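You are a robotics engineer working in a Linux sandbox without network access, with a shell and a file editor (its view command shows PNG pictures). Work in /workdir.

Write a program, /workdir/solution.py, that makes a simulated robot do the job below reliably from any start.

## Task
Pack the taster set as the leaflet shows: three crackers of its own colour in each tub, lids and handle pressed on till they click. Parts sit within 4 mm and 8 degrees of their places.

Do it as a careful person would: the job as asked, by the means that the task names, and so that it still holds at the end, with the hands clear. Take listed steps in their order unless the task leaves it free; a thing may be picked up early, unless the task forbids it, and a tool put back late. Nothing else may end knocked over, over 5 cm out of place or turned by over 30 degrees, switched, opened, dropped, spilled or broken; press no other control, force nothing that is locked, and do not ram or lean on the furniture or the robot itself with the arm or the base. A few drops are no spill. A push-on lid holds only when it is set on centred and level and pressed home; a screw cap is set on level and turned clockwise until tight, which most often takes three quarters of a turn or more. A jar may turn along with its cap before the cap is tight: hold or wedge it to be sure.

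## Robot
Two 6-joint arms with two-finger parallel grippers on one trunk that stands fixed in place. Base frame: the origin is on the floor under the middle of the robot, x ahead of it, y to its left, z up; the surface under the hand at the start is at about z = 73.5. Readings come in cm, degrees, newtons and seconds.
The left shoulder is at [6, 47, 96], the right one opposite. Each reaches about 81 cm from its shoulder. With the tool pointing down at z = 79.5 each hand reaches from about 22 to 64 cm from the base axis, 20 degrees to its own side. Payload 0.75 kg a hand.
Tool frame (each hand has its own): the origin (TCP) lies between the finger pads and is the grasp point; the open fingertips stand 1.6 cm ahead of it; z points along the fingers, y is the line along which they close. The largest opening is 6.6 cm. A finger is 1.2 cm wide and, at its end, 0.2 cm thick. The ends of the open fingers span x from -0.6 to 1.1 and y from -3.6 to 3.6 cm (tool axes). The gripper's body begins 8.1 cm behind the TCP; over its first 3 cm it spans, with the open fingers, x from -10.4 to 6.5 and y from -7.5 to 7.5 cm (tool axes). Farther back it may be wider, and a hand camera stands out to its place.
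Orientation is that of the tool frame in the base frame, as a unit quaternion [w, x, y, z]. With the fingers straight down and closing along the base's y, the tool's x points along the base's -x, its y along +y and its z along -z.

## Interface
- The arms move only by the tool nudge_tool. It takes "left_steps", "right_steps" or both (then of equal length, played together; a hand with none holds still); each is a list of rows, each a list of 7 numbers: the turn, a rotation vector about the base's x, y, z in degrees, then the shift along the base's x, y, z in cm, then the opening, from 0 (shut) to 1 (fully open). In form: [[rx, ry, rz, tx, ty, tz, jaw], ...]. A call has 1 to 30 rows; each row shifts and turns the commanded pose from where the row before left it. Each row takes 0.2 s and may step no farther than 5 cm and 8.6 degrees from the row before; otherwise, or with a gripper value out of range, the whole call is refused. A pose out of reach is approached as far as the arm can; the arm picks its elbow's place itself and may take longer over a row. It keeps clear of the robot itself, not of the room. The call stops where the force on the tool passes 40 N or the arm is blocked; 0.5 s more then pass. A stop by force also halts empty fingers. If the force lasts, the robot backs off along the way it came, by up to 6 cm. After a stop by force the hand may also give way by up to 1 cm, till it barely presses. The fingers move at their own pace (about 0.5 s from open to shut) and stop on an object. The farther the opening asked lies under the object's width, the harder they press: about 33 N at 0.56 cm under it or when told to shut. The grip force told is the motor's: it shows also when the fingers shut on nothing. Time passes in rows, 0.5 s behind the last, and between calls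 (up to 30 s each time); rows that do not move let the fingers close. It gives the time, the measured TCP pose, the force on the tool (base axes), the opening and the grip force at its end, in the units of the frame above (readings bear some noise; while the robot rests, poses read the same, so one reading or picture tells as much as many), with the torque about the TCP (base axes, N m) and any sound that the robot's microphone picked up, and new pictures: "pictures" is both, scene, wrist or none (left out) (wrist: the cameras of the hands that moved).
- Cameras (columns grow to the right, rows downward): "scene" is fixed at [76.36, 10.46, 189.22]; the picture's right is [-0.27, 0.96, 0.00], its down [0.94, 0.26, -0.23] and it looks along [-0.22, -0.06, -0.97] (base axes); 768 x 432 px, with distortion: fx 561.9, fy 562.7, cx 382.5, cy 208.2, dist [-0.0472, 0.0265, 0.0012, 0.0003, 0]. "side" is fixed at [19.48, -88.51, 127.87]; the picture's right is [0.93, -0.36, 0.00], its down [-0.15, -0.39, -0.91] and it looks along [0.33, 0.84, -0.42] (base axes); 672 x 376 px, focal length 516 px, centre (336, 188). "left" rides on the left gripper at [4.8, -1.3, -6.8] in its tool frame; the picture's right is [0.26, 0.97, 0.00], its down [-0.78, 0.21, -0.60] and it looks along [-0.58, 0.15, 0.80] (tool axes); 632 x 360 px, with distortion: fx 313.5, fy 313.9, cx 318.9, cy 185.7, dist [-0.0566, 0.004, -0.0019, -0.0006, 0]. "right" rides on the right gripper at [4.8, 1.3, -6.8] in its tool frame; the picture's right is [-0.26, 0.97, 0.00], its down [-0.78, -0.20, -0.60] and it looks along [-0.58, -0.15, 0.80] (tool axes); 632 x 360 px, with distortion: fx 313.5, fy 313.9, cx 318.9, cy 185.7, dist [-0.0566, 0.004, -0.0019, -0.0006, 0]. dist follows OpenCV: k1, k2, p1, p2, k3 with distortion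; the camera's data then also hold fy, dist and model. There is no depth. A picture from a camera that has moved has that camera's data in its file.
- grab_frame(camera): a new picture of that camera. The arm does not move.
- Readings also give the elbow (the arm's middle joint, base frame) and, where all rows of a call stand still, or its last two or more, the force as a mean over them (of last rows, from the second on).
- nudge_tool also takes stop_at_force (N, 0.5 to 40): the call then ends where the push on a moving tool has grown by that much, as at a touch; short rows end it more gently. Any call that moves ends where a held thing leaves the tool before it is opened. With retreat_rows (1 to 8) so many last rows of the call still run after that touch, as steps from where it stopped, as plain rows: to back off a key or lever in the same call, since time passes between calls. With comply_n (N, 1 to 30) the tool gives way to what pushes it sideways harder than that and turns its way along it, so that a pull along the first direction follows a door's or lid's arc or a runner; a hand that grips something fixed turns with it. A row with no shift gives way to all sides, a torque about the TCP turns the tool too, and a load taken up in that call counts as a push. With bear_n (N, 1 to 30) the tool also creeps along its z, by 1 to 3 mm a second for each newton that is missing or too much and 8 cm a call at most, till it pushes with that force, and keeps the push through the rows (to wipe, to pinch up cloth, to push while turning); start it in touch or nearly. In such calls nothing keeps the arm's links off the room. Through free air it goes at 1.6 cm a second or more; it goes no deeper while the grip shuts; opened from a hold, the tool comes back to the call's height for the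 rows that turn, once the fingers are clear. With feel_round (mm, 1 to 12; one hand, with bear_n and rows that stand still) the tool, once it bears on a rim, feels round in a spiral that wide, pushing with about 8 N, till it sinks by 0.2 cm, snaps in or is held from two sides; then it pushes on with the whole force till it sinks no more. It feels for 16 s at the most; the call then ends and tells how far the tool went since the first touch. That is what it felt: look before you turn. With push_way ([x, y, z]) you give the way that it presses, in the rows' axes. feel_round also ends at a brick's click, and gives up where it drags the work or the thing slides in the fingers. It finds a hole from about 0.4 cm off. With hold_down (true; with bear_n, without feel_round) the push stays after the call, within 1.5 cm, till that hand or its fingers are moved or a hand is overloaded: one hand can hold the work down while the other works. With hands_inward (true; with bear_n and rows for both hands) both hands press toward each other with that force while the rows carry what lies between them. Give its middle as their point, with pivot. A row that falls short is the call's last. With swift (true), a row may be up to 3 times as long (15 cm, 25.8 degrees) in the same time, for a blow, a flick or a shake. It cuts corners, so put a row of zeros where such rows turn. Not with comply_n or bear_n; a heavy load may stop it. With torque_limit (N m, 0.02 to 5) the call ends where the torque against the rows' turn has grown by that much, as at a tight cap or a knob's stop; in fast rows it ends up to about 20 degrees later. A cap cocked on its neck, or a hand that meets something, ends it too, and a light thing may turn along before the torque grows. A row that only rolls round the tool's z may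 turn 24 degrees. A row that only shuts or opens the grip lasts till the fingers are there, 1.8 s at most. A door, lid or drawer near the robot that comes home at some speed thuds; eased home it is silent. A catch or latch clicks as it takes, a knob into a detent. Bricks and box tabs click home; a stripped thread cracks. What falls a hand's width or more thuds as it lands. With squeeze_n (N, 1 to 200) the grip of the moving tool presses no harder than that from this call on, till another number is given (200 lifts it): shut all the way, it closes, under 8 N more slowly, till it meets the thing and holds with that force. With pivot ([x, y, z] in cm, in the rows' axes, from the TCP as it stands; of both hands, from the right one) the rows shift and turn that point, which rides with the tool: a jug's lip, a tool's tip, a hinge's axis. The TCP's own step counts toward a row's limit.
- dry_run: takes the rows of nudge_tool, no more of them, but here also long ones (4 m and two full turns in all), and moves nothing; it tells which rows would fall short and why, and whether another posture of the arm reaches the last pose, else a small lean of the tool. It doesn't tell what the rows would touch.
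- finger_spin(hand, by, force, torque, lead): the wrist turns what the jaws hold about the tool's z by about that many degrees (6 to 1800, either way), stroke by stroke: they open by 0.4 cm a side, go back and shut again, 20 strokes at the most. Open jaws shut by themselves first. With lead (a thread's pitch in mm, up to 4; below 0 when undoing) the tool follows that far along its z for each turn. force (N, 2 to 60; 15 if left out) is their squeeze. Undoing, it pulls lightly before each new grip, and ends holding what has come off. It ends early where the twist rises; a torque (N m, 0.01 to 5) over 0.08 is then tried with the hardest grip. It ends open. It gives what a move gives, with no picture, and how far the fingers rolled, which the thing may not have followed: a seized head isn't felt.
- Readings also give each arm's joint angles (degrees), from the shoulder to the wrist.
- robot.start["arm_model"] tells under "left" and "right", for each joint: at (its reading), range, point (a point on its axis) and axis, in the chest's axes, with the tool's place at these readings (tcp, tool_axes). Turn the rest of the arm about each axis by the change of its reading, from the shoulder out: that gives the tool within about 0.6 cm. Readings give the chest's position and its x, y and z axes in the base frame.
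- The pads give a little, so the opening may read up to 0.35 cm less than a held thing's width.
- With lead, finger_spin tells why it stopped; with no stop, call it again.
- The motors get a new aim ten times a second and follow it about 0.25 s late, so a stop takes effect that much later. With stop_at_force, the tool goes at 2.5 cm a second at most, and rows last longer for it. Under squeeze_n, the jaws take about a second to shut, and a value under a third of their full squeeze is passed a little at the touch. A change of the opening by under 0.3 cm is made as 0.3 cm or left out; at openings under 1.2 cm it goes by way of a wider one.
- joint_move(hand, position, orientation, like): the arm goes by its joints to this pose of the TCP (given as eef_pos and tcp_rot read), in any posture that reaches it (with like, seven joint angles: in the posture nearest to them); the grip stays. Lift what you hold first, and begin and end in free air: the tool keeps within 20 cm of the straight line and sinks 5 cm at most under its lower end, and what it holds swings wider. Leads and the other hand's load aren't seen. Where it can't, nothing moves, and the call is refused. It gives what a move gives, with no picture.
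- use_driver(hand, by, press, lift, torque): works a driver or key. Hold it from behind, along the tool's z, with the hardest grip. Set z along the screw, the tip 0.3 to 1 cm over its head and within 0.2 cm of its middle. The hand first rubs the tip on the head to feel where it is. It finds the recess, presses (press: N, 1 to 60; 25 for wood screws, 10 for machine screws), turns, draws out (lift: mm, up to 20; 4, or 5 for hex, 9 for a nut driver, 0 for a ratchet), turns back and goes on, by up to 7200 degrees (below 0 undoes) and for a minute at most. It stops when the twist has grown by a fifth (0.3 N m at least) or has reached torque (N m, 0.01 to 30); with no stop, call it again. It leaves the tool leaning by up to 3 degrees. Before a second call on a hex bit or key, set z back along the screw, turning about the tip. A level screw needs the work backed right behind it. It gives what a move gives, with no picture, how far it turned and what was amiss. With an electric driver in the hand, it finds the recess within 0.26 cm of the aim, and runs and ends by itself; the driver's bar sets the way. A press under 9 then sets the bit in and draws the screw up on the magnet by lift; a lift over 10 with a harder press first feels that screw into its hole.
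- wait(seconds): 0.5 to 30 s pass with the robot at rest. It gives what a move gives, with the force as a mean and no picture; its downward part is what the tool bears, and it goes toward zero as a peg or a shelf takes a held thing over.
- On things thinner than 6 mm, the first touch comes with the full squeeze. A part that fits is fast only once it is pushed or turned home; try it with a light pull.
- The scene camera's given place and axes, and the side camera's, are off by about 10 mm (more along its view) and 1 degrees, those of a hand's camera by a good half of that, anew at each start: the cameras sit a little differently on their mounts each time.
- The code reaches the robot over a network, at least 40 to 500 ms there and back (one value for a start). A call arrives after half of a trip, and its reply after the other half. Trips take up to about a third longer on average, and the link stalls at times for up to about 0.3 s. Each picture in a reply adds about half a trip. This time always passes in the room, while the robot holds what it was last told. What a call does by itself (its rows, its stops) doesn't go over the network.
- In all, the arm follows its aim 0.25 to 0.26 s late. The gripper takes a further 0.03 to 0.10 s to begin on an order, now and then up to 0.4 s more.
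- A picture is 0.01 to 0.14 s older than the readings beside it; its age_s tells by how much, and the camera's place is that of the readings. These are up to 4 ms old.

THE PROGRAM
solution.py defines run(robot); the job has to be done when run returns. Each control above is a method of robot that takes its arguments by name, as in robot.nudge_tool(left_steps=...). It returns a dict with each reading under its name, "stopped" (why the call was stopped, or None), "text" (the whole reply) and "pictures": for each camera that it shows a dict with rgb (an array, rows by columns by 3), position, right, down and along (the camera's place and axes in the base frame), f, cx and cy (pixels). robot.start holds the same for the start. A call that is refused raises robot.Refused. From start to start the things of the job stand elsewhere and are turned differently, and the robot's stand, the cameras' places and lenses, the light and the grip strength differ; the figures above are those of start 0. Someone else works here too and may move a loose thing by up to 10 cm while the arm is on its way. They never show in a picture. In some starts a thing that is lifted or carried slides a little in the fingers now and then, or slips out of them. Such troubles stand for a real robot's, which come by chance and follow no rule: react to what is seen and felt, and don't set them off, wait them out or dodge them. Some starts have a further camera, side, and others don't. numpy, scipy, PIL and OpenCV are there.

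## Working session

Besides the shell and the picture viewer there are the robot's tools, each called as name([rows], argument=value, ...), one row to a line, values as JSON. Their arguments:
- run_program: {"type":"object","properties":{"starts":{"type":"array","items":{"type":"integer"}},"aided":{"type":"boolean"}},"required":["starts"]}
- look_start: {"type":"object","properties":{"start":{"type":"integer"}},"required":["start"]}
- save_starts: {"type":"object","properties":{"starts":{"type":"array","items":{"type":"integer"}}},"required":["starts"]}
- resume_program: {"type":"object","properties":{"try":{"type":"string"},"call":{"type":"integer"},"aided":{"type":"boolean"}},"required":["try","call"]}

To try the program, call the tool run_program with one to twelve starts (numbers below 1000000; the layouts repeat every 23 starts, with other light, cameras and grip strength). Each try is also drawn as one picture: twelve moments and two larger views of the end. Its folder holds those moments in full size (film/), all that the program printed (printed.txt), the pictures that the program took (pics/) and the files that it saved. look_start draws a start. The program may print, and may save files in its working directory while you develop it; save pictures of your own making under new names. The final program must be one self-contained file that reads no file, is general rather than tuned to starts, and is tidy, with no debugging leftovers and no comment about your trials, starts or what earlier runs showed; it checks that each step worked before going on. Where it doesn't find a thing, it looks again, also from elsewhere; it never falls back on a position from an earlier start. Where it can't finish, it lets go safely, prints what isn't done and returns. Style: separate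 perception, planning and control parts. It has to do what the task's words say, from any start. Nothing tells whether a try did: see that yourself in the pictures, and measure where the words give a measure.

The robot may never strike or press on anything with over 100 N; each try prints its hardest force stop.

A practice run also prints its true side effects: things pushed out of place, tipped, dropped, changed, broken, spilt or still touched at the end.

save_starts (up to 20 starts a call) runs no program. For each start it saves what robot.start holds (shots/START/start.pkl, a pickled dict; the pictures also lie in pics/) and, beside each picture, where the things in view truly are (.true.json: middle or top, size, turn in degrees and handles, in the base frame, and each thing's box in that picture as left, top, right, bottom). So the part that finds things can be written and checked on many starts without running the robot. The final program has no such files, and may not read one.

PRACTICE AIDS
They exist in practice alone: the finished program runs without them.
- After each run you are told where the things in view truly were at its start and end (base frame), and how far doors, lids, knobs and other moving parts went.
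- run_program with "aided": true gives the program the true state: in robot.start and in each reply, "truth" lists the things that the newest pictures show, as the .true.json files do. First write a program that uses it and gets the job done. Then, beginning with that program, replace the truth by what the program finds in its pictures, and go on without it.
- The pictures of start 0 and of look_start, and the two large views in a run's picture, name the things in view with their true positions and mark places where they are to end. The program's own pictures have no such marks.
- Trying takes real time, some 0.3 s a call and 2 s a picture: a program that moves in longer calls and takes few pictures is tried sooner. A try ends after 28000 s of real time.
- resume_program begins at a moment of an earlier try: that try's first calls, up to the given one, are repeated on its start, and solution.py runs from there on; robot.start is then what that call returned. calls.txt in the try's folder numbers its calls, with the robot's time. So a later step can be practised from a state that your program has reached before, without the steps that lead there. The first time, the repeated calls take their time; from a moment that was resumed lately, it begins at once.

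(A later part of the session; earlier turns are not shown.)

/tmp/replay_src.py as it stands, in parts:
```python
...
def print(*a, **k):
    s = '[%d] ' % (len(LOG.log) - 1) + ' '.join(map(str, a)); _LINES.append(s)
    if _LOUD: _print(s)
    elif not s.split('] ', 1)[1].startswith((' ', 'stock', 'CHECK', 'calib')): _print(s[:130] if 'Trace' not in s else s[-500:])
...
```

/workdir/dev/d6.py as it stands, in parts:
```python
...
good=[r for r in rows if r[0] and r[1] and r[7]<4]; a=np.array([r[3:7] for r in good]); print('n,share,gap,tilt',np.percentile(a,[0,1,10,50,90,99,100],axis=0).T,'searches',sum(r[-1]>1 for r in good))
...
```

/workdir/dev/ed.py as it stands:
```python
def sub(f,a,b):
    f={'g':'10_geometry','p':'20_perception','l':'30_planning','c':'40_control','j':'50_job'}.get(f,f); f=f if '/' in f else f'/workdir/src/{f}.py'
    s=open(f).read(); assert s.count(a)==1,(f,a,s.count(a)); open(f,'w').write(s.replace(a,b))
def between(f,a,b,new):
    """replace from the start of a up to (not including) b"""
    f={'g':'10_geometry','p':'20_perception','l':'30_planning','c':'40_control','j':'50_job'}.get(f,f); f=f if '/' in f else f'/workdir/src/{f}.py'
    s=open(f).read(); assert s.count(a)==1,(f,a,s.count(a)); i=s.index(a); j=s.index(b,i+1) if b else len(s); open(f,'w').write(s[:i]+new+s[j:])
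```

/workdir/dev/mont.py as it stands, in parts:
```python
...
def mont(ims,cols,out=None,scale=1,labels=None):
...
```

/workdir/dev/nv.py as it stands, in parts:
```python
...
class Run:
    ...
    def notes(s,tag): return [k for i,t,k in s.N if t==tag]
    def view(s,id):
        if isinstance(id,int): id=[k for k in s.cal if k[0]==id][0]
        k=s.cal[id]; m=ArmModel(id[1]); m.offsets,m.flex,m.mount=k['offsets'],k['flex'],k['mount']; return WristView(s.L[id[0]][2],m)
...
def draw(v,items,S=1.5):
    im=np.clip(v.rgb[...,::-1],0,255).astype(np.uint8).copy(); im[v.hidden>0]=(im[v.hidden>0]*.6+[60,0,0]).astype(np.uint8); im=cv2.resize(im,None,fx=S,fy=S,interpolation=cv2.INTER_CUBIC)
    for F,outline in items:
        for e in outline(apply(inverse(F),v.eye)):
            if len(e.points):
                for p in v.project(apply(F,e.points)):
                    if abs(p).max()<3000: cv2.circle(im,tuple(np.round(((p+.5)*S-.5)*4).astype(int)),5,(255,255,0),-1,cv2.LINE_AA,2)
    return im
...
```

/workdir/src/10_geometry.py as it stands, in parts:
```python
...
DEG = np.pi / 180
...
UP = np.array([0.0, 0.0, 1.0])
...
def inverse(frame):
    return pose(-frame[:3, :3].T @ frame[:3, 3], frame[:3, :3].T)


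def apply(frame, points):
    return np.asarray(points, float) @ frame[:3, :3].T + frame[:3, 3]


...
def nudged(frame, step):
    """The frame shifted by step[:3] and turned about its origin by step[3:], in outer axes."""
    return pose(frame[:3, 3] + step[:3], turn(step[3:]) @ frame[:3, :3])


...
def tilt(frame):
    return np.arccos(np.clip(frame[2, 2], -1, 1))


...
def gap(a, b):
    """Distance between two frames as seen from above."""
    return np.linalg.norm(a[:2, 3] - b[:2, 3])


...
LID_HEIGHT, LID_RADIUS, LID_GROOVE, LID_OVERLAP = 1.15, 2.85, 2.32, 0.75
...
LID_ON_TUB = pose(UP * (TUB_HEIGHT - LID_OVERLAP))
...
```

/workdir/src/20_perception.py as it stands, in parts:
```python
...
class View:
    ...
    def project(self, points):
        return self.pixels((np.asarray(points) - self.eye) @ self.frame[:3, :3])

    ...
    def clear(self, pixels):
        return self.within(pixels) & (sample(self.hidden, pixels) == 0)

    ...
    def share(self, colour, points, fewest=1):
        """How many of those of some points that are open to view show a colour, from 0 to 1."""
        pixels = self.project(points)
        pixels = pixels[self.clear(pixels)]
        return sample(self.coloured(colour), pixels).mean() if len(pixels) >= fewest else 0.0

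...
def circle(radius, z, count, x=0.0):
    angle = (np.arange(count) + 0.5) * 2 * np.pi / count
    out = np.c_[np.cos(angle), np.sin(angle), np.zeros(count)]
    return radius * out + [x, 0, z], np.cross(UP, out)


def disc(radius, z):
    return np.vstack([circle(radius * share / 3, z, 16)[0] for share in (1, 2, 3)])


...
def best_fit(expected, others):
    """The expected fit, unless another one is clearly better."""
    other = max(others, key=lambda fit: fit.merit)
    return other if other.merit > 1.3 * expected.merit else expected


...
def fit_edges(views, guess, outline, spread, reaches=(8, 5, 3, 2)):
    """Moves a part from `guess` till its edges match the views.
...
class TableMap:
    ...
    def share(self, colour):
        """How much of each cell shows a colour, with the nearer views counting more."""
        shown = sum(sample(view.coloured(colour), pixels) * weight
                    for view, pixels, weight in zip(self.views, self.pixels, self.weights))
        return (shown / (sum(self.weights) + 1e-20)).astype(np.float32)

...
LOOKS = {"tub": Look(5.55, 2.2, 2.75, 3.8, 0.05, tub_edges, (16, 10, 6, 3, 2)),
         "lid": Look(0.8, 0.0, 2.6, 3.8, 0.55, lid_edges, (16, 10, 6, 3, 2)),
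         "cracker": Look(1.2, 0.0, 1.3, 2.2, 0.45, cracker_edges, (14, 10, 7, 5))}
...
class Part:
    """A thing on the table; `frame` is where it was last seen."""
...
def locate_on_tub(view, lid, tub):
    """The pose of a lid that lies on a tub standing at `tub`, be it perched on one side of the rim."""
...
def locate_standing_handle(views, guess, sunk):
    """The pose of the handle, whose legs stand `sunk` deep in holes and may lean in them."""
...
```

run_program(starts=[705070,710135,707096,712161,713174,714187,715200,716213,717226,718239,719252,720265], aided=true)

```text
start 705070: the program ran to its end; ended at 708 s after 383 calls; force stops 0; side effects: none; picture: runs/039_start705070/film.png
truly, at the start (base frame, cm): pink tub carrier middle [41.2, -6.8, 74.7], turned -176.0 degrees; green taster tub middle [64.3, -12.2, 77.1], turned 146.0 degrees; green wheel cracker middle [50.6, 39.3, 74.7], turned -122.0 degrees; green wheel cracker middle [58.5, 29.0, 74.7], turned 151.0 degrees; green wheel cracker middle [60.1, 46.9, 74.7], turned -77.0 degrees; orange taster tub middle [52.1, -41.0, 77.1], turned 174.0 degrees; orange wheel cracker middle [53.2, 28.1, 74.7], turned -86.0 degrees; orange wheel cracker middle [54.9, 45.7, 74.7], turned 97.0 degrees; orange wheel cracker middle [62.6, 35.9, 74.7], turned 81.0 degrees; red taster tub middle [48.1, 13.7, 77.1], turned 129.0 degrees; red wheel cracker middle [49.4, 44.2, 74.7], turned 94.0 degrees; red wheel cracker middle [57.2, 34.9, 74.7], turned -4.0 degrees; red wheel cracker middle [61.3, 41.1, 74.7], turned -177.0 degrees; green taster lid middle [73.2, -22.8, 74.1], turned 39.0 degrees; orange taster lid middle [53.4, -24.4, 74.1], turned 169.0 degrees; red taster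 lid middle [67.7, -33.1, 74.1], turned -24.0 degrees
truly, at the end (base frame, cm): pink tub carrier middle [29.2, 2.6, 74.7], turned -90.0 degrees; green taster tub middle [29.2, 9.9, 77.8], turned -164.0 degrees; green wheel cracker middle [29.2, 9.3, 75.4], turned 32.0 degrees; green wheel cracker middle [29.0, 10.7, 77.0], turned -159.0 degrees; green wheel cracker middle [29.2, 9.0, 78.5], turned -142.0 degrees; orange taster tub middle [29.2, 2.5, 77.8], turned -128.0 degrees; orange wheel cracker middle [29.7, 2.4, 75.4], turned 34.0 degrees; orange wheel cracker middle [28.6, 2.3, 77.1], turned 93.0 degrees; red taster tub middle [29.1, -4.6, 77.8], turned 100.0 degrees; red wheel cracker middle [28.8, -3.9, 77.6], turned -14.0 degrees; red wheel cracker middle [29.3, -4.2, 75.4], turned -50.0 degrees; red wheel cracker middle [28.8, -5.6, 77.3], turned 163.0 degrees; green taster lid middle [29.2, 9.9, 81.2], turned 135.0 degrees; orange taster lid middle [29.2, 2.5, 81.2], turned -150.0 degrees; red taster lid middle [29.1, -4.6, 81.2], turned 26.0 degrees; pink carrier handle middle [29.2, 2.6, 80.2], turned -90.0 degrees
[383] The taster set is packed.
[383] real s 738 cpu 28

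start 710135: the program ran to its end; ended at 663 s after 352 calls; force stops 0; side effects: none; picture: runs/039_start710135/film.png
truly, at the start (base frame, cm): pink tub carrier middle [48.5, 3.4, 74.7], turned 31.0 degrees; green taster tub middle [63.9, -37.6, 77.1], turned -165.0 degrees; green wheel cracker middle [44.8, 37.4, 74.7], turned -161.0 degrees; green wheel cracker middle [44.7, 24.5, 74.7], turned 112.0 degrees; green wheel cracker middle [57.0, 37.4, 74.7], turned -116.0 degrees; orange taster tub middle [39.2, -21.4, 77.1], turned -111.0 degrees; orange wheel cracker middle [40.0, 27.0, 74.7], turned -124.0 degrees; orange wheel cracker middle [52.3, 39.8, 74.7], turned 58.0 degrees; orange wheel cracker middle [52.2, 27.3, 74.7], turned 42.0 degrees; red taster tub middle [75.2, -35.9, 77.1], turned -24.0 degrees; red wheel cracker middle [47.0, 42.0, 74.7], turned 55.0 degrees; red wheel cracker middle [47.3, 29.9, 74.7], turned -42.0 degrees; red wheel cracker middle [54.4, 32.2, 74.7], turned 145.0 degrees; green taster lid middle [48.4, -12.9, 74.1], turned -35.0 degrees; orange taster lid middle [53.0, -30.7, 74.1], turned -107.0 degrees; red taster lid middle [65.0, -18.6, 74.1], turned 80.0 degrees
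truly, at the end (base frame, cm): pink tub carrier middle [28.2, 2.8, 74.7], turned -91.0 degrees; green taster tub middle [28.3, 9.9, 77.8], turned -104.0 degrees; green wheel cracker middle [28.9, 9.9, 77.1], turned -28.0 degrees; green wheel cracker middle [28.1, 10.4, 75.4], turned 96.0 degrees; green wheel cracker middle [27.4, 10.0, 78.5], turned -152.0 degrees; orange taster tub middle [28.2, 2.7, 77.8], turned -83.0 degrees; orange wheel cracker middle [29.0, 3.3, 77.3], turned 143.0 degrees; orange wheel cracker middle [27.5, 2.1, 77.6], turned -98.0 degrees; orange wheel cracker middle [27.8, 2.3, 75.4], turned 26.0 degrees; red taster tub middle [28.2, -4.5, 77.8], turned 100.0 degrees; red wheel cracker middle [29.0, -4.7, 78.5], turned 0.0 degrees; red wheel cracker middle [28.6, -4.7, 75.4], turned -180.0 degrees; red wheel cracker middle [27.4, -4.2, 77.0], turned -35.0 degrees; green taster lid middle [28.3, 9.9, 81.2], turned -5.0 degrees; orange taster lid middle [28.2, 2.7, 81.2], turned -61.0 degrees; red taster lid middle [28.2, -4.5, 81.2], turned 140.0 degrees
[352] The taster set is packed.
[352] real s 703 cpu 33

start 707096: the program ran to its end; ended at 784 s after 363 calls; force stops 0; side effects: none; picture: runs/039_start707096/film.png
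truly, at the start (base frame, cm): pink tub carrier middle [58.0, -0.4, 74.7], turned -90.0 degrees; green taster tub middle [38.3, -26.1, 77.1], turned -18.0 degrees; green wheel cracker middle [51.1, 41.7, 74.7], turned -162.0 degrees; green wheel cracker middle [50.7, 28.8, 74.7], turned 111.0 degrees; green wheel cracker middle [63.3, 41.5, 74.7], turned -117.0 degrees; orange taster tub middle [57.6, -19.0, 77.1], turned 8.0 degrees; orange wheel cracker middle [46.0, 31.5, 74.7], turned -126.0 degrees; orange wheel cracker middle [58.6, 44.0, 74.7], turned 57.0 degrees; orange wheel cracker middle [58.2, 31.5, 74.7], turned 41.0 degrees; red taster tub middle [44.8, -1.8, 77.1], turned -71.0 degrees; red wheel cracker middle [53.4, 46.3, 74.7], turned 54.0 degrees; red wheel cracker middle [53.4, 34.2, 74.7], turned -44.0 degrees; red wheel cracker middle [60.5, 36.3, 74.7], turned 143.0 degrees; green taster lid middle [38.0, -15.1, 74.1], turned 120.0 degrees; orange taster lid middle [55.6, -46.6, 74.1], turned 37.0 degrees; red taster lid middle [58.8, -29.3, 74.1], turned 137.0 degrees
truly, at the end (base frame, cm): pink tub carrier middle [30.8, 2.5, 74.7], turned -103.0 degrees; green taster tub middle [32.4, 9.5, 77.8], turned -21.0 degrees; green wheel cracker middle [31.6, 9.3, 78.5], turned 150.0 degrees; green wheel cracker middle [31.9, 9.4, 75.4], turned 80.0 degrees; green wheel cracker middle [33.0, 9.7, 77.1], turned -138.0 degrees; orange taster tub middle [30.8, 2.5, 77.8], turned 44.0 degrees; orange wheel cracker middle [31.1, 3.0, 75.4], turned -9.0 degrees; orange wheel cracker middle [31.4, 3.3, 78.2], turned -28.0 degrees; orange wheel cracker middle [30.4, 1.8, 77.0], turned -94.0 degrees; red taster tub middle [29.3, -4.5, 77.8],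 turned -104.0 degrees; red wheel cracker middle [28.8, -4.7, 77.1], turned -5.0 degrees; red wheel cracker middle [29.4, -4.4, 75.4], turned -93.0 degrees; red wheel cracker middle [30.2, -4.2, 78.5], turned 94.0 degrees; green taster lid middle [32.4, 9.5, 81.2], turned 104.0 degrees; orange taster lid middle [30.8, 2.5, 81.2], turned 99.0 degrees; red taster lid middle [29.3, -4.5, 81.2], turned -179.0 degrees
[81] !! MOVED red taster tub [44.8, -1.8, 77.1] -71.0 [50.8, 4.3, 77.1] -71.0 0
[363] The taster set is packed.
[363] real s 801 cpu 25

start 712161: the program ran to its end; ended at 691 s after 361 calls; force stops 0; side effects: none; picture: runs/039_start712161/film.png
truly, at the start (base frame, cm): pink tub carrier middle [54.8, -3.5, 74.7], turned -84.0 degrees; green taster tub middle [35.3, -21.6, 77.1], turned -74.0 degrees; green wheel cracker middle [41.3, 29.0, 74.7], turned -130.0 degrees; green wheel cracker middle [47.7, 17.7, 74.7], turned 142.0 degrees; green wheel cracker middle [51.8, 35.1, 74.7], turned -86.0 degrees; orange taster tub middle [50.1, -41.8, 77.1], turned 57.0 degrees; orange wheel cracker middle [42.3, 17.5, 74.7], turned -94.0 degrees; orange wheel cracker middle [46.5, 34.8, 74.7], turned 89.0 degrees; orange wheel cracker middle [52.7, 23.9, 74.7], turned 72.0 degrees; red taster tub middle [40.9, -8.6, 77.1], turned 153.0 degrees; red wheel cracker middle [40.8, 34.0, 74.7], turned 86.0 degrees; red wheel cracker middle [47.2, 23.7, 74.7], turned -12.0 degrees; red wheel cracker middle [52.1, 29.3, 74.7], turned 175.0 degrees; green taster lid middle [61.2, -40.7, 74.1], turned -93.0 degrees; orange taster lid middle [73.7, -29.4, 74.1], turned -171.0 degrees; red taster lid middle [55.3, -28.4, 74.1], turned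 -123.0 degrees
truly, at the end (base frame, cm): pink tub carrier middle [31.1, 3.5, 74.7], turned -90.0 degrees; green taster tub middle [31.1, 10.7, 77.8], turned -11.0 degrees; green wheel cracker middle [30.5, 10.7, 77.1], turned -147.0 degrees; green wheel cracker middle [31.2, 10.6, 75.4], turned 96.0 degrees; green wheel cracker middle [32.0, 10.9, 78.5], turned -113.0 degrees; orange taster tub middle [31.0, 3.6, 77.8], turned 113.0 degrees; orange wheel cracker middle [30.7, 4.0, 75.4], turned -119.0 degrees; orange wheel cracker middle [30.4, 4.3, 78.5], turned 44.0 degrees; orange wheel cracker middle [31.5, 2.9, 77.0], turned 57.0 degrees; red taster tub middle [31.3, -3.7, 77.8], turned 165.0 degrees; red wheel cracker middle [32.2, -4.1, 78.3], turned 57.0 degrees; red wheel cracker middle [31.8, -3.9, 75.4], turned -43.0 degrees; red wheel cracker middle [30.6, -3.4, 77.0], turned 9.0 degrees; green taster lid middle [31.1, 10.7, 81.2], turned -33.0 degrees; orange taster lid middle [31.0, 3.6, 81.2], turned -98.0 degrees; red taster lid middle [31.3, -3.7, 81.2], turned -84.0 degrees
[361] The taster set is packed.
[361] real s 736 cpu 28

start 713174: the program ran to its end; ended at 686 s after 354 calls; force stops 0; side effects: none; picture: runs/039_start713174/film.png
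truly, at the start (base frame, cm): pink tub carrier middle [48.0, 7.0, 74.7], turned 166.0 degrees; green taster tub middle [48.0, -27.0, 77.1], turned -109.0 degrees; green wheel cracker middle [54.2, 40.5, 74.7], turned -139.0 degrees; green wheel cracker middle [58.7, 28.4, 74.7], turned 133.0 degrees; green wheel cracker middle [65.5, 44.9, 74.7], turned -95.0 degrees; orange taster tub middle [49.3, -42.6, 77.1], turned -132.0 degrees; orange wheel cracker middle [53.4, 29.0, 74.7], turned -103.0 degrees; orange wheel cracker middle [60.2, 45.4, 74.7], turned 80.0 degrees; orange wheel cracker middle [64.7, 33.8, 74.7], turned 63.0 degrees; red taster tub middle [45.2, -11.8, 77.1], turned 145.0 degrees; red wheel cracker middle [54.5, 45.6, 74.7], turned 77.0 degrees; red wheel cracker middle [59.2, 34.4, 74.7], turned -21.0 degrees; red wheel cracker middle [64.9, 39.1, 74.7], turned 166.0 degrees; green taster lid middle [71.9, -32.0, 74.1], turned 122.0 degrees; orange taster lid middle [57.4, -6.8, 74.1], turned 162.0 degrees; red taster lid middle [66.3, -18.7, 74.1], turned -160.0 degrees
truly, at the end (base frame, cm): pink tub carrier middle [28.5, 2.2, 74.7], turned 89.0 degrees; green taster tub middle [28.4, -4.9, 77.8], turned -71.0 degrees; green wheel cracker middle [28.2, -5.7, 76.5], turned -145.0 degrees; green wheel cracker middle [28.5, -4.1, 75.8], turned 50.0 degrees; green wheel cracker middle [28.5, -3.9, 78.4], turned 167.0 degrees; orange taster tub middle [28.5, 2.1, 77.8], turned -74.0 degrees; orange wheel cracker middle [28.3, 1.7, 75.4], turned -134.0 degrees; orange wheel cracker middle [28.3, 1.2, 78.7], turned -3.0 degrees; orange wheel cracker middle [28.6, 2.7, 77.1], turned -78.0 degrees; red taster tub middle [28.6, 9.3,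 77.8], turned 179.0 degrees; red wheel cracker middle [28.9, 10.1, 78.5], turned 4.0 degrees; red wheel cracker middle [28.8, 9.5, 75.4], turned -72.0 degrees; red wheel cracker middle [28.5, 8.7, 77.1], turned -85.0 degrees; green taster lid middle [28.4, -4.9, 81.2], turned -121.0 degrees; orange taster lid middle [28.5, 2.1, 81.2], turned -171.0 degrees; red taster lid middle [28.6, 9.3, 81.2], turned -122.0 degrees
[50] !! SLID red tub [-0.47  0.05 -0.52 -0.91 -1.49  0.29]
[245] !! MOVED red taster lid [66.3, -18.7, 74.1] -160.0 [61.2, -18.9, 74.1] -161.0 0
[246] !! MOVED red taster lid [61.2, -18.9, 74.1] -161.0 [57.7, -18.9, 74.1] -161.0 0
[354] The taster set is packed.
[354] real s 724 cpu 27

start 714187: the program ran to its end; ended at 672 s after 355 calls; force stops 0; side effects: none; picture: runs/039_start714187/film.png
truly, at the start (base frame, cm): pink tub carrier middle [54.8, -1.3, 74.7], turned -89.0 degrees; green taster tub middle [70.9, -30.9, 77.1], turned 28.0 degrees; green wheel cracker middle [53.1, 38.5, 74.7], turned -138.0 degrees; green wheel cracker middle [57.9, 26.5, 74.7], turned 134.0 degrees; green wheel cracker middle [64.3, 43.2, 74.7], turned -94.0 degrees; orange taster tub middle [66.5, -19.9, 77.1], turned 37.0 degrees; orange wheel cracker middle [52.5, 27.0, 74.7], turned -102.0 degrees; orange wheel cracker middle [59.0, 43.5, 74.7], turned 81.0 degrees; orange wheel cracker middle [63.7, 32.0, 74.7], turned 64.0 degrees; red taster tub middle [57.8, -21.8, 77.1], turned -107.0 degrees; red wheel cracker middle [53.3, 43.6, 74.7], turned 78.0 degrees; red wheel cracker middle [58.2, 32.5, 74.7], turned -20.0 degrees; red wheel cracker middle [63.9, 37.3, 74.7], turned 167.0 degrees; green taster lid middle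 [51.6, -30.9, 74.1], turned 21.0 degrees; orange taster lid middle [43.2, -0.9, 74.1], turned 32.0 degrees; red taster lid middle [44.8, -20.5, 74.1], turned -32.0 degrees
truly, at the end (base frame, cm): pink tub carrier middle [30.1, 5.3, 74.7], turned -91.0 degrees; green taster tub middle [30.3, 12.5, 77.8], turned 80.0 degrees; green wheel cracker middle [30.6, 12.9, 77.1], turned -92.0 degrees; green wheel cracker middle [29.9, 12.2, 75.4], turned -52.0 degrees; green wheel cracker middle [29.2, 12.4, 79.2], turned -35.0 degrees; orange taster tub middle [30.1, 5.4, 77.8], turned 64.0 degrees; orange wheel cracker middle [30.5, 6.3, 77.3], turned -69.0 degrees; orange wheel cracker middle [30.0, 4.9, 75.4], turned 17.0 degrees; orange wheel cracker middle [29.7, 4.6, 77.6], turned -73.0 degrees; red taster tub middle [30.0, -1.8, 77.8], turned -72.0 degrees; red wheel cracker middle [30.3, -2.4, 77.6], turned 31.0 degrees; red wheel cracker middle [30.0, -2.2, 75.4], turned -142.0 degrees; red wheel cracker middle [29.3, -1.0, 77.6], turned -4.0 degrees; green taster lid middle [30.3, 12.5, 81.2], turned 92.0 degrees; orange taster lid middle [30.1, 5.4, 81.2], turned 58.0 degrees; red taster lid middle [30.0, -1.8, 81.2], turned -5.0 degrees
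[355] The taster set is packed.
[355] real s 709 cpu 27

start 715200: the program ran to its end; ended at 854 s after 376 calls; force stops 0; side effects: none; picture: runs/039_start715200/film.png
truly, at the start (base frame, cm): pink tub carrier middle [45.3, 3.0, 74.7], turned 178.0 degrees; green taster tub middle [42.6, -25.7, 77.1], turned 43.0 degrees; green wheel cracker middle [44.6, 33.2, 74.7], turned -163.0 degrees; green wheel cracker middle [43.8, 20.2, 74.7], turned 109.0 degrees; green wheel cracker middle [56.7, 32.6, 74.7], turned -119.0 degrees; orange taster tub middle [50.4, -37.4, 77.1], turned -163.0 degrees; orange wheel cracker middle [39.2, 23.0, 74.7], turned -127.0 degrees; orange wheel cracker middle [52.1, 35.2, 74.7], turned 56.0 degrees; orange wheel cracker middle [51.4, 22.7, 74.7], turned 39.0 degrees; red taster tub middle [54.5, -26.7, 77.1], turned 42.0 degrees; red wheel cracker middle [47.0, 37.7, 74.7], turned 53.0 degrees; red wheel cracker middle [46.7, 25.6, 74.7], turned -45.0 degrees; red wheel cracker middle [53.8, 27.5, 74.7], turned 142.0 degrees; green taster lid middle [69.8, -39.4, 74.1], turned 50.0 degrees; orange taster lid middle [68.8, -17.4, 74.1], turned 1.0 degrees; red taster lid middle [45.6, -9.9, 74.1], turned -35.0 degrees
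truly, at the end (base frame, cm): pink tub carrier middle [28.9, 2.7, 74.7], turned 90.0 degrees; green taster tub middle [29.0, -4.4, 77.8], turned 74.0 degrees; green wheel cracker middle [29.6, -4.5, 77.1], turned 65.0 degrees; green wheel cracker middle [28.5, -4.2, 75.4], turned 95.0 degrees; green wheel cracker middle [28.5, -3.9, 78.7], turned -170.0 degrees; orange taster tub middle [29.0, 2.8, 77.8], turned -105.0 degrees; orange wheel cracker middle [28.2, 3.5, 76.9], turned -131.0 degrees; orange wheel cracker middle [29.0, 2.1, 78.2], turned 22.0 degrees; orange wheel cracker middle [29.6, 2.3, 75.8], turned -145.0 degrees; red taster tub middle [29.0, 9.9, 77.8], turned 88.0 degrees; red wheel cracker middle [28.4, 10.5, 77.6], turned 16.0 degrees; red wheel cracker middle [28.7, 10.3, 75.4], turned -78.0 degrees; red wheel cracker middle [29.4, 8.9, 77.3], turned 27.0 degrees; green taster lid middle [29.0, -4.4, 81.2], turned 105.0 degrees; orange taster lid middle [29.0, 2.8, 81.2], turned 65.0 degrees; red taster lid middle [29.0, 9.9, 81.2], turned -11.0 degrees
[376] The taster set is packed.
[376] real s 881 cpu 32

start 716213: the program ran to its end; ended at 669 s after 360 calls; force stops 0; side effects: none; picture: runs/039_start716213/film.png
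truly, at the start (base frame, cm): pink tub carrier middle [52.8, 0.4, 74.7], turned -102.0 degrees; green taster tub middle [59.0, -36.1, 77.1], turned 113.0 degrees; green wheel cracker middle [44.8, 34.2, 74.7], turned -133.0 degrees; green wheel cracker middle [50.6, 22.7, 74.7], turned 139.0 degrees; green wheel cracker middle [55.6, 39.9, 74.7], turned -88.0 degrees; orange taster tub middle [41.3, -39.0, 77.1], turned -119.0 degrees; orange wheel cracker middle [45.3, 22.8, 74.7], turned -97.0 degrees; orange wheel cracker middle [50.3, 39.8, 74.7], turned 86.0 degrees; orange wheel cracker middle [56.0, 28.7, 74.7], turned 70.0 degrees; red taster tub middle [34.6, -13.9, 77.1], turned -13.0 degrees; red wheel cracker middle [44.6, 39.3, 74.7], turned 83.0 degrees; red wheel cracker middle [50.4, 28.7, 74.7], turned -15.0 degrees; red wheel cracker middle [55.6, 34.0, 74.7], turned 172.0 degrees; green taster lid middle [70.9, -38.7, 74.1], turned 1.0 degrees; orange taster lid middle [57.3, -19.7, 74.1], turned -112.0 degrees; red taster lid middle [70.6, -29.7, 74.1], turned 100.0 degrees
truly, at the end (base frame, cm): pink tub carrier middle [31.0, 6.2, 74.7], turned -90.0 degrees; green taster tub middle [31.0, 13.5, 77.8], turned 158.0 degrees; green wheel cracker middle [31.7, 12.7, 78.3], turned -137.0 degrees; green wheel cracker middle [31.3, 13.1, 75.4], turned 107.0 degrees; green wheel cracker middle [30.5, 14.2, 77.0], turned -155.0 degrees; orange taster tub middle [31.1, 6.2, 77.8], turned -66.0 degrees; orange wheel cracker middle [31.0, 7.1, 75.9], turned 179.0 degrees; orange wheel cracker middle [30.4, 6.5, 78.2], turned 17.0 degrees; orange wheel cracker middle [31.4, 5.5, 76.5], turned 41.0 degrees; red taster tub middle [31.0, -0.9,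 77.8], turned 0.0 degrees; red wheel cracker middle [30.5, -0.2, 78.5], turned 38.0 degrees; red wheel cracker middle [30.5, -0.6, 75.4], turned -47.0 degrees; red wheel cracker middle [31.3, -1.4, 77.1], turned 153.0 degrees; green taster lid middle [31.0, 13.5, 81.2], turned 57.0 degrees; orange taster lid middle [31.1, 6.2, 81.2], turned -75.0 degrees; red taster lid middle [31.0, -0.9, 81.2], turned 158.0 degrees
[360] The taster set is packed.
[360] real s 739 cpu 30

start 717226: the program ran to its end; ended at 706 s after 357 calls; force stops 0; side effects: none; picture: runs/039_start717226/film.png
truly, at the start (base frame, cm): pink tub carrier middle [46.0, 1.9, 74.7], turned -16.0 degrees; green taster tub middle [55.2, -19.6, 77.1], turned 29.0 degrees; green wheel cracker middle [51.1, 39.1, 74.7], turned -151.0 degrees; green wheel cracker middle [53.0, 26.3, 74.7], turned 122.0 degrees; green wheel cracker middle [63.1, 41.2, 74.7], turned -106.0 degrees; orange taster tub middle [35.5, -21.4, 77.1], turned 111.0 degrees; orange wheel cracker middle [48.0, 28.1, 74.7], turned -115.0 degrees; orange wheel cracker middle [58.0, 42.7, 74.7], turned 68.0 degrees; orange wheel cracker middle [60.0, 30.4, 74.7], turned 52.0 degrees; red taster tub middle [51.9, 14.7, 77.1], turned 3.0 degrees; red wheel cracker middle [52.4, 44.0, 74.7], turned 65.0 degrees; red wheel cracker middle [54.7, 32.2, 74.7], turned -33.0 degrees; red wheel cracker middle [61.3, 35.6, 74.7], turned 154.0 degrees; green taster lid middle [55.4, -34.3, 74.1], turned -21.0 degrees; orange taster lid middle [64.7, -19.5, 74.1], turned -69.0 degrees; red taster lid middle [67.9, -35.8, 74.1], turned -148.0 degrees
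truly, at the end (base frame, cm): pink tub carrier middle [29.0, 3.0, 74.7], turned -90.0 degrees; green taster tub middle [29.0, 10.2, 77.8], turned 70.0 degrees; green wheel cracker middle [29.6, 10.1, 77.1], turned 7.0 degrees; green wheel cracker middle [29.2, 10.0, 75.4], turned 70.0 degrees; green wheel cracker middle [27.9, 10.2, 78.9], turned -95.0 degrees; orange taster tub middle [29.0, 2.9, 77.8], turned 135.0 degrees; orange wheel cracker middle [28.6, 2.9, 75.4], turned -29.0 degrees; orange wheel cracker middle [28.6, 3.3, 78.7], turned 11.0 degrees; orange wheel cracker middle [29.6, 2.9, 77.1], turned -124.0 degrees; red taster tub middle [28.9, -4.2, 77.8], turned -28.0 degrees; red wheel cracker middle [28.6, -3.8, 77.1], turned -9.0 degrees; red wheel cracker middle [29.1, -4.6, 75.4], turned -77.0 degrees; red wheel cracker middle [28.3, -4.4, 78.7], turned 113.0 degrees; green taster lid middle [29.0, 10.2, 81.2], turned 32.0 degrees; orange taster lid middle [29.0, 2.9, 81.2], turned -29.0 degrees; red taster lid middle [28.9, -4.2, 81.2], turned -96.0 degrees
[44] !! MOVED green taster tub [55.2, -19.6, 77.1] 29.0 [51.1, -22.8, 77.1] 29.0 0
[357] The taster set is packed.
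[357] real s 738 cpu 25

start 718239: the program ran to its end; ended at 679 s after 362 calls; force stops 0; side effects: none; picture: runs/039_start718239/film.png
truly, at the start (base frame, cm): pink tub carrier middle [44.1, 14.0, 74.7], turned 3.0 degrees; green taster tub middle [58.4, -24.0, 77.1], turned -174.0 degrees; green wheel cracker middle [42.9, 36.8, 74.7], turned -107.0 degrees; green wheel cracker middle [53.3, 29.0, 74.7], turned 166.0 degrees; green wheel cracker middle [50.1, 46.7, 74.7], turned -62.0 degrees; orange taster tub middle [42.0, -14.0, 77.1], turned -119.0 degrees; orange wheel cracker middle [48.4, 26.8, 74.7], turned -70.0 degrees; orange wheel cracker middle [45.3, 44.2, 74.7], turned 112.0 degrees; orange wheel cracker middle [55.4, 36.8, 74.7], turned 96.0 degrees; red taster tub middle [51.8, -1.6, 77.1], turned -155.0 degrees; red wheel cracker middle [40.5, 41.3, 74.7], turned 109.0 degrees; red wheel cracker middle [50.4, 34.4, 74.7], turned 12.0 degrees; red wheel cracker middle [52.7, 41.4, 74.7], turned -162.0 degrees; green taster lid middle [70.7, -41.1, 74.1], turned 80.0 degrees; orange taster lid middle [48.4, -37.8, 74.1], turned 150.0 degrees; red taster lid middle [74.7, -30.0, 74.1], turned -64.0 degrees
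truly, at the end (base frame, cm): pink tub carrier middle [28.7, 2.7, 74.7], turned -90.0 degrees; green taster tub middle [28.8, 9.8, 77.8], turned -113.0 degrees; green wheel cracker middle [29.3, 9.5, 77.0], turned -154.0 degrees; green wheel cracker middle [28.4, 10.1, 75.4], turned 125.0 degrees; green wheel cracker middle [28.2, 10.5, 78.5], turned -126.0 degrees; orange taster tub middle [28.7, 2.6, 77.8], turned -96.0 degrees; orange wheel cracker middle [27.9, 2.6, 75.8], turned 38.0 degrees; orange wheel cracker middle [29.7, 2.5, 76.9], turned 92.0 degrees; orange wheel cracker middle [28.1, 2.9, 78.2], turned 54.0 degrees; red taster tub middle [28.6, -4.4, 77.8], turned -125.0 degrees; red wheel cracker middle [29.1, -5.1, 78.0], turned 48.0 degrees; red wheel cracker middle [29.2, -3.6, 76.0], turned -43.0 degrees; red wheel cracker middle [27.9, -4.7, 76.0], turned 135.0 degrees; green taster lid middle [28.8, 9.8, 81.2], turned 143.0 degrees; orange taster lid middle [28.7, 2.6, 81.2], turned -157.0 degrees; red taster lid middle [28.6, -4.4, 81.2], turned 56.0 degrees
[362] The taster set is packed.
[362] real s 715 cpu 26

start 719252: the program ran to its end; ended at 654 s after 357 calls; force stops 0; side effects: none; picture: runs/039_start719252/film.png
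truly, at the start (base frame, cm): pink tub carrier middle [45.0, 3.9, 74.7], turned 174.0 degrees; green taster tub middle [73.1, -26.0, 77.1], turned 51.0 degrees; green wheel cracker middle [43.5, 30.1, 74.7], turned -129.0 degrees; green wheel cracker middle [50.1, 18.9, 74.7], turned 143.0 degrees; green wheel cracker middle [53.9, 36.4, 74.7], turned -85.0 degrees; orange taster tub middle [49.0, -6.8, 77.1], turned 27.0 degrees; orange wheel cracker middle [44.7, 18.7, 74.7], turned -93.0 degrees; orange wheel cracker middle [48.6, 36.0, 74.7], turned 90.0 degrees; orange wheel cracker middle [55.0, 25.2, 74.7], turned 73.0 degrees; red taster tub middle [41.2, -19.0, 77.1], turned 3.0 degrees; red wheel cracker middle [43.0, 35.1, 74.7], turned 87.0 degrees; red wheel cracker middle [49.5, 24.9, 74.7], turned -11.0 degrees; red wheel cracker middle [54.4, 30.5, 74.7], turned 176.0 degrees; green taster lid middle [41.9, -33.0, 74.1], turned -125.0 degrees; orange taster lid middle [49.6, -16.3, 74.1], turned 154.0 degrees; red taster lid middle [54.4, -30.8, 74.1], turned 67.0 degrees
truly, at the end (base frame, cm): pink tub carrier middle [28.6, 2.9, 74.7], turned 90.0 degrees; green taster tub middle [28.7, -4.2, 77.8], turned 167.0 degrees; green wheel cracker middle [28.4, -4.4, 75.4], turned -168.0 degrees; green wheel cracker middle [29.7, -4.0, 77.6], turned 76.0 degrees; green wheel cracker middle [27.8, -4.5, 77.6], turned -76.0 degrees; orange taster tub middle [28.6, 2.9, 77.8], turned 50.0 degrees; orange wheel cracker middle [28.5, 2.4, 75.4], turned -114.0 degrees; orange wheel cracker middle [28.8, 3.9, 77.3], turned -10.0 degrees; orange wheel cracker middle [27.9, 2.3, 77.6], turned -23.0 degrees; red taster tub middle [28.7, 10.1, 77.8],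 turned 37.0 degrees; red wheel cracker middle [28.0, 10.2, 78.7], turned 49.0 degrees; red wheel cracker middle [29.2, 9.9, 77.1], turned 18.0 degrees; red wheel cracker middle [28.2, 10.0, 75.4], turned 173.0 degrees; green taster lid middle [28.7, -4.2, 81.2], turned -85.0 degrees; orange taster lid middle [28.6, 2.9, 81.2], turned -174.0 degrees; red taster lid middle [28.7, 10.1, 81.2], turned 118.0 degrees
[44] !! MOVED red taster tub [41.2, -19.0, 77.1] 3.0 [42.0, -24.4, 77.1] 1.0 0
[351] Checking the set: the green lid lies askew on its tub.
[357] The taster set is packed.
[357] real s 693 cpu 29

start 720265: the program ran to its end; ended at 676 s after 368 calls; force stops 0; side effects: none; picture: runs/039_start720265/film.png
truly, at the start (base frame, cm): pink tub carrier middle [42.4, 10.6, 74.7], turned 129.0 degrees; green taster tub middle [46.9, -40.6, 77.1], turned -33.0 degrees; green wheel cracker middle [49.2, 44.0, 74.7], turned -117.0 degrees; green wheel cracker middle [58.0, 34.4, 74.7], turned 155.0 degrees; green wheel cracker middle [58.1, 52.3, 74.7], turned -73.0 degrees; orange taster tub middle [68.6, -22.7, 77.1], turned -55.0 degrees; orange wheel cracker middle [52.8, 33.1, 74.7], turned -81.0 degrees; orange wheel cracker middle [53.0, 50.8, 74.7], turned 102.0 degrees; orange wheel cracker middle [61.5, 41.6, 74.7], turned 85.0 degrees; red taster tub middle [51.4, -13.9, 77.1], turned -127.0 degrees; red wheel cracker middle [47.6, 48.8, 74.7], turned 99.0 degrees; red wheel cracker middle [56.1, 40.2, 74.7], turned 1.0 degrees; red wheel cracker middle [59.7, 46.7, 74.7], turned -172.0 degrees; green taster lid middle [59.2, -26.4, 74.1], turned 122.0 degrees; orange taster lid middle [63.5, -7.0, 74.1], turned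 -74.0 degrees; red taster lid middle [32.7, -27.1, 74.1], turned 110.0 degrees
truly, at the end (base frame, cm): pink tub carrier middle [28.4, 2.9, 74.7], turned 89.0 degrees; green taster tub middle [28.2, -4.2, 77.8], turned 20.0 degrees; green wheel cracker middle [27.2, -4.4, 77.3], turned -86.0 degrees; green wheel cracker middle [28.7, -4.1, 75.4], turned 120.0 degrees; green wheel cracker middle [28.9, -3.6, 77.6], turned -71.0 degrees; orange taster tub middle [28.3, 2.9, 77.8], turned 11.0 degrees; orange wheel cracker middle [28.5, 2.4, 75.4], turned -128.0 degrees; orange wheel cracker middle [28.0, 3.5, 77.1], turned 51.0 degrees; orange wheel cracker middle [28.6, 2.1, 78.5], turned 29.0 degrees; red taster tub middle [28.5, 10.2, 77.8], turned -84.0 degrees; red wheel cracker middle [27.6, 10.8, 78.8], turned 55.0 degrees; red wheel cracker middle [28.1, 10.4, 75.4], turned -50.0 degrees; red wheel cracker middle [29.1, 9.9, 77.1], turned -93.0 degrees; green taster lid middle [28.2, -4.2, 81.2], turned 163.0 degrees; orange taster lid middle [28.3, 2.9, 81.2], turned 17.0 degrees; red taster lid middle [28.5, 10.2, 81.2], turned 80.0 degrees
[368] The taster set is packed.
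[368] real s 746 cpu 28
```

```bash
cd /workdir/dev; grep -n "on tub\|handle" ../runs/039_start719252/dbg.txt | tail -14 | cut -c1-170; python - <<'E'
from nv import *
R=Run('39_719252'); ims=[]
FITS=[]
_fe=G['fit_edges']
def fe(*a,**k): r=_fe(*a,**k); FITS.append(r); return r
G['fit_edges']=fe
for k in R.notes('seated'):
    if k['id'][0]>345 and k['part']==('lid','green'):
        v=R.view(k['id']); FITS.clear(); r=locate_on_tub(v,Part(*k['part']),k['last']@inverse(LID_ON_TUB)); print(k['id'],FITS[0].agreeing,FITS[0].share,[(f.agreeing,round(f.share,2),round(tilt(f.frame)/DEG)) for f in sorted(FITS,key=lambda f:-f.merit)[:5]])
        for F,ot in ((FITS[0].frame,True),(r,False)):
            im=draw(v,[(F,partial(lid_edges,colour='green',on_tub=ot))],3); c=(v.project(F[:3,3])*3).astype(int); x=np.clip(c[0]-230,0,im.shape[1]-460); y=np.clip(c[1]-190,0,im.shape[0]-380); ims.append(im[y:y+380,x:x+460])
mont(ims,4,'/workdir/v/a.png',.8)
E
```

```text
178:[257]   on tub red lid [ 0.09 -0.19  0.14 -0.29 -0.32 -0.  ] (107 0.95) Terr [ 0.17 -0.17  0.06] tilt 0
195:[282]   on tub orange lid [ 0.04 -0.04  0.24 -0.05  0.19  0.  ] (94 0.90) Terr [ 0.12 -0.18  0.14] tilt 0
213:[308]   on tub green lid [-0.02 -0.1   0.14  0.06 -0.9  -0.01] (91 0.88) Terr [ 0.15 -0.16  0.06] tilt 0
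218:[314] CHECKPOINT pink handle
220:[316]   handle True [ 0.15 -0.02  0.09 -0.    0.   -1.31] (210 0.83)
225:[329]   let go pink handle [42.14 16.29 77.  ] F [-0.6, -0.6, 2.5] w 0.84
233:[345]   let go pink handle [28.82  2.91 74.2 ] F [2.9, -3.8, -2.3] w 1.47
235:[351]   on tub green lid [ -0.67   0.35   0.46 -15.54  11.17   1.93] (25 0.49) Terr [-0.42  0.27  0.48] tilt 0
237:[355]   on tub green lid [ 0.12 -0.06 -0.07  1.68 -0.67  0.  ] (48 0.47) Terr [ 0.37 -0.14 -0.05] tilt 0
238:[355]   on tub orange lid [-0.16  0.01  0.11 -0.08 -0.4   0.  ] (40 0.42) Terr [0.15 0.06 0.13] tilt 0
239:[355]   on tub red lid [ 0.08 -0.04 -0.03 -0.16 -0.82  0.  ] (99 0.92) Terr [ 0.25  0.04 -0.01] tilt 0
240:[355]   handle True [-0.06 -0.02 -0.02 -0.   -0.   -0.38] (329 0.77)
(349, 'left') 20 0.47619047619047616 [(32, np.float64(0.63), 19), (27, np.float64(0.6), 14), (27, np.float64(0.59), 13), (26, np.float64(0.59), 12), (26, np.float64(0.59), 10)]
(353, 'left') 73 0.7087378640776699 [(73, np.float64(0.71), 2), (74, np.float64(0.68), 12), (71, np.float64(0.65), 10), (69, np.float64(0.66), 10), (68, np.float64(0.64), 13)]
```

View /workdir/v/a.png

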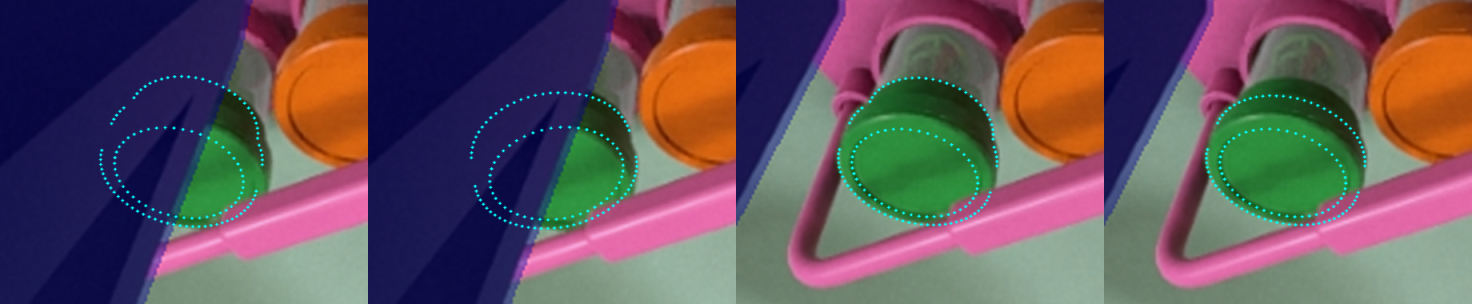

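```bash
cd /workdir/dev; python - <<'E'
from ed import *
between('p','def locate_on_tub(','def locate_standing_handle(','''def locate_on_tub(view, lid, tub):
    """The pose of a lid, mostly open to view, on a tub standing at `tub`; it may be perched on one side."""
    def covered(frame):
        return view.share(lid.colour, apply(frame, disc(2.4, LID_HEIGHT)), 30)

    seat, edges = tub @ LID_ON_TUB, partial(lid_edges, colour=lid.colour, on_tub=True)
    fit = fit_edges([view], seat, edges, np.r_[0.5, 0.5, 0.15, [2 * DEG] * 3], LOOKS["lid"].reaches)
    if not fit.good(20, 0.75) and covered(seat) > 0.3:
        perches = [nudged(seat, np.r_[aside * way + 0.4 * UP, lean * DEG * axis])
                   for way, axis in zip(*circle(1, 0, 8)) for aside, lean in ((0.7, -10), (1.4, -20), (1.4, 20))]
        fit = best_fit(fit, [lid.fit([view], perch, np.r_[0.5, 0.5, 0.25, [5 * DEG] * 3]) for perch in perches])
    return fit.frame if covered(fit.frame) > 0.6 and fit.good(30, 0.5) and gap(fit.frame, tub) < 2.5 else None


''')
E
python d6.py > /tmp/d6.txt; cut -c1-150 /tmp/d6.txt | sed 's/np.float64//g; s/np\.//g' | head -32; ls; cat mkset.py 2>/dev/null | head -30
```

```text
Counter({(True_, True, True): 327, (False, False, False): 166, (True_, False, True): 6, (True_, True, False): 5, (True_, False, False): 1}
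n,share,gap,tilt [[ 52.    60.23  75.    91.   104.   109.77 115.  ]
 [  0.6    0.65   0.75   0.89   0.97   1.     1.  ]
 [  0.01   0.02   0.05   0.12   0.26   0.43   0.63]
 [  0.1    0.12   0.4    0.8    1.9    2.78   3.  ]] searches 32
(True_, False, False, 28, (0.97), (0.1), (0.6), 0, '026_3156', 331, 'green', 1)
(True_, False, True, 57, (0.98), (0.18), (0.5), 0, '026_4014', 302, 'orange', 1)
(True_, False, True, 52, (0.9), (0.1), (1.6), 0, '026_7422', 333, 'red', 1)
(True_, False, True, 53, (0.96), (0.24), (0.4), 0, '026_9126', 329, 'red', 1)
(True_, False, True, 37, (0.73), (0.78), (0.6), 0, '033_510067', 358, 'green', 25)
(True_, False, True, 80, (1.0), (0.69), (1.5), 0, '033_510067', 358, 'red', 1)
(True_, False, True, 83, (1.0), (0.22), (1.6), 0, '034_530079', 418, 'red', 1)
(True_, True, True, 110, (0.92), (1.08), (19.5), 19, '038_707096', 313, 'red', 25)
(True_, True, False, 50, (0.67), (1.05), (18.4), 22, '038_707096', 338, 'red', 25)
(True_, True, True, 108, (0.92), (1.31), (22.1), 22, '038_707096', 340, 'red', 25)
(True_, True, True, 112, (0.93), (1.53), (21.2), 22, '038_707096', 341, 'red', 25)
(True_, True, True, 91, (0.89), (1.47), (21.8), 22, '038_707096', 343, 'red', 25)
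(True_, True, True, 114, (0.95), (1.03), (18.9), 19, '038_710135', 369, 'red', 25)
(True_, True, False, 93, (0.88), (1.33), (22.1), 22, '038_710135', 393, 'red', 25)
(True_, True, False, 118, (0.98), (1.51), (22.7), 22, '038_710135', 395, 'red', 25)
table [[ 0.    0.    0.04  0.15  0.19]
 [ 0.81  0.85  0.97  1.    1.  ]
 [-0.14 -0.08 -0.02  0.06  0.17]
 [-0.04 -0.03 -0.    0.04  0.07]
 [-0.07 -0.03  0.03  0.12  0.14]]
worst tilt (True_, True, True, 98, (0.9), (0.07), (3.0), 0, '031_64646', 334, 'red', 1)
worst tilt (True_, True, True, 76, (0.71), (0.3), (3.0), 0, '033_430019', 355, 'green', 25)
worst tilt (True_, True, True, 93, (0.87), (0.04), (2.9), 0, '033_420013', 327, 'red', 1)
worst tilt (True_, True, True, 104, (0.93), (0.04), (2.8), 0, '036_610007', 291, 'orange', 1)
worst tilt (True_, True, True, 96, (0.9), (0.03), (2.7), 0, '031_123456', 287, 'orange', 1)
worst tilt (True_, True, True, 83, (0.81), (0.14), (2.7), 0, '031_75757', 309, 'red', 1)
worst tilt (True_, True, True, 106, (0.95), (0.2), (2.6), 0, '038_701018', 305, 'orange', 1)
base.py
c1.py
c2.py
c3.py
c4.py
c5.py
c6.py
car.json
carba.py
carfit.py
col.py
cp.py
d1.py
d2.py
d3.py
d4.py
d5.py
d6.py
d7.py
d8.py
e1.py
e2.py
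e3.py
e4.py
e5.py
e6.py
ed.py
errfit.py
fing.pkl
fing.py
fr2.py
fr3.py
fr4.py
fric.py
fv.py
gba.pkl
gba.py
gba2.pkl
gba2.py
gba3.py
harness.py
ho.py
hook14.py
job.py
kin.py
kp.py
lg.py
m11.pkl
mk.py
mkset.py
mont.py
nv.py
pf.py
plot.py
poses.pkl
rp.py
set_lid.pkl
set_tub.pkl
show.py
sv.py
t1.py
t10.py
t11.py
t12.py
t13.py
t14.py
t15.py
t16.py
t2.py
t3.py
t4.py
t40.py
t41.py
t5.py
t6.py
t7.py
t8.py
t9.py
tr.py
tub_err.pkl
u1.py
u10.py
u2.py
u3.py
u4.py
u5.py
u6.py
u7.py
u8.py
u9.py
vis.py
x1.py
x10.py
x11.py
x12.py
x13.py
x14.py
x2.py
x3.py
x4.py
x5.py
x6.py
x7.py
x8.py
x9.py
xbase.py
"""collects logged lid and tub pictures"""
from nv import *
import glob
out=[]
for d in sorted(glob.glob('/workdir/runs/*')):
    run=d.split('/')[-1].replace('start','')
    if int(run[:3])<26: continue
    try: R=Run(run)
    except Exception: continue
    for i,t,k in R.N:
        if t in('held','seated','again') and k['part'][0] in('lid','tub') and k['id'] in R.cal:
            r=R.L[k['id'][0]][2]; side=k['id'][1]; p=r['pictures'][side]
            rep={a:b for a,b in r.items() if a.startswith(side) }; rep['pictures']={side:dict(dict.items(p))}
            out.append(dict(run=run,tag=t,call=k['id'][0],side=side,reply=rep,cal=R.cal[k['id']],part=k['part'],last=k['last'],found=k['found'],truth=[x for x in r.get('truth') or [] if x['name']==tname(*k['part'])]))
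for kind in('lid','tub'): pickle.dump([o for o in out if o['part'][0]==kind],open(f'/workdir/dev/set_{kind}.pkl','wb'))
import collections; print(collections.Counter((o['tag'],o['part'][0]) for o in out))
```

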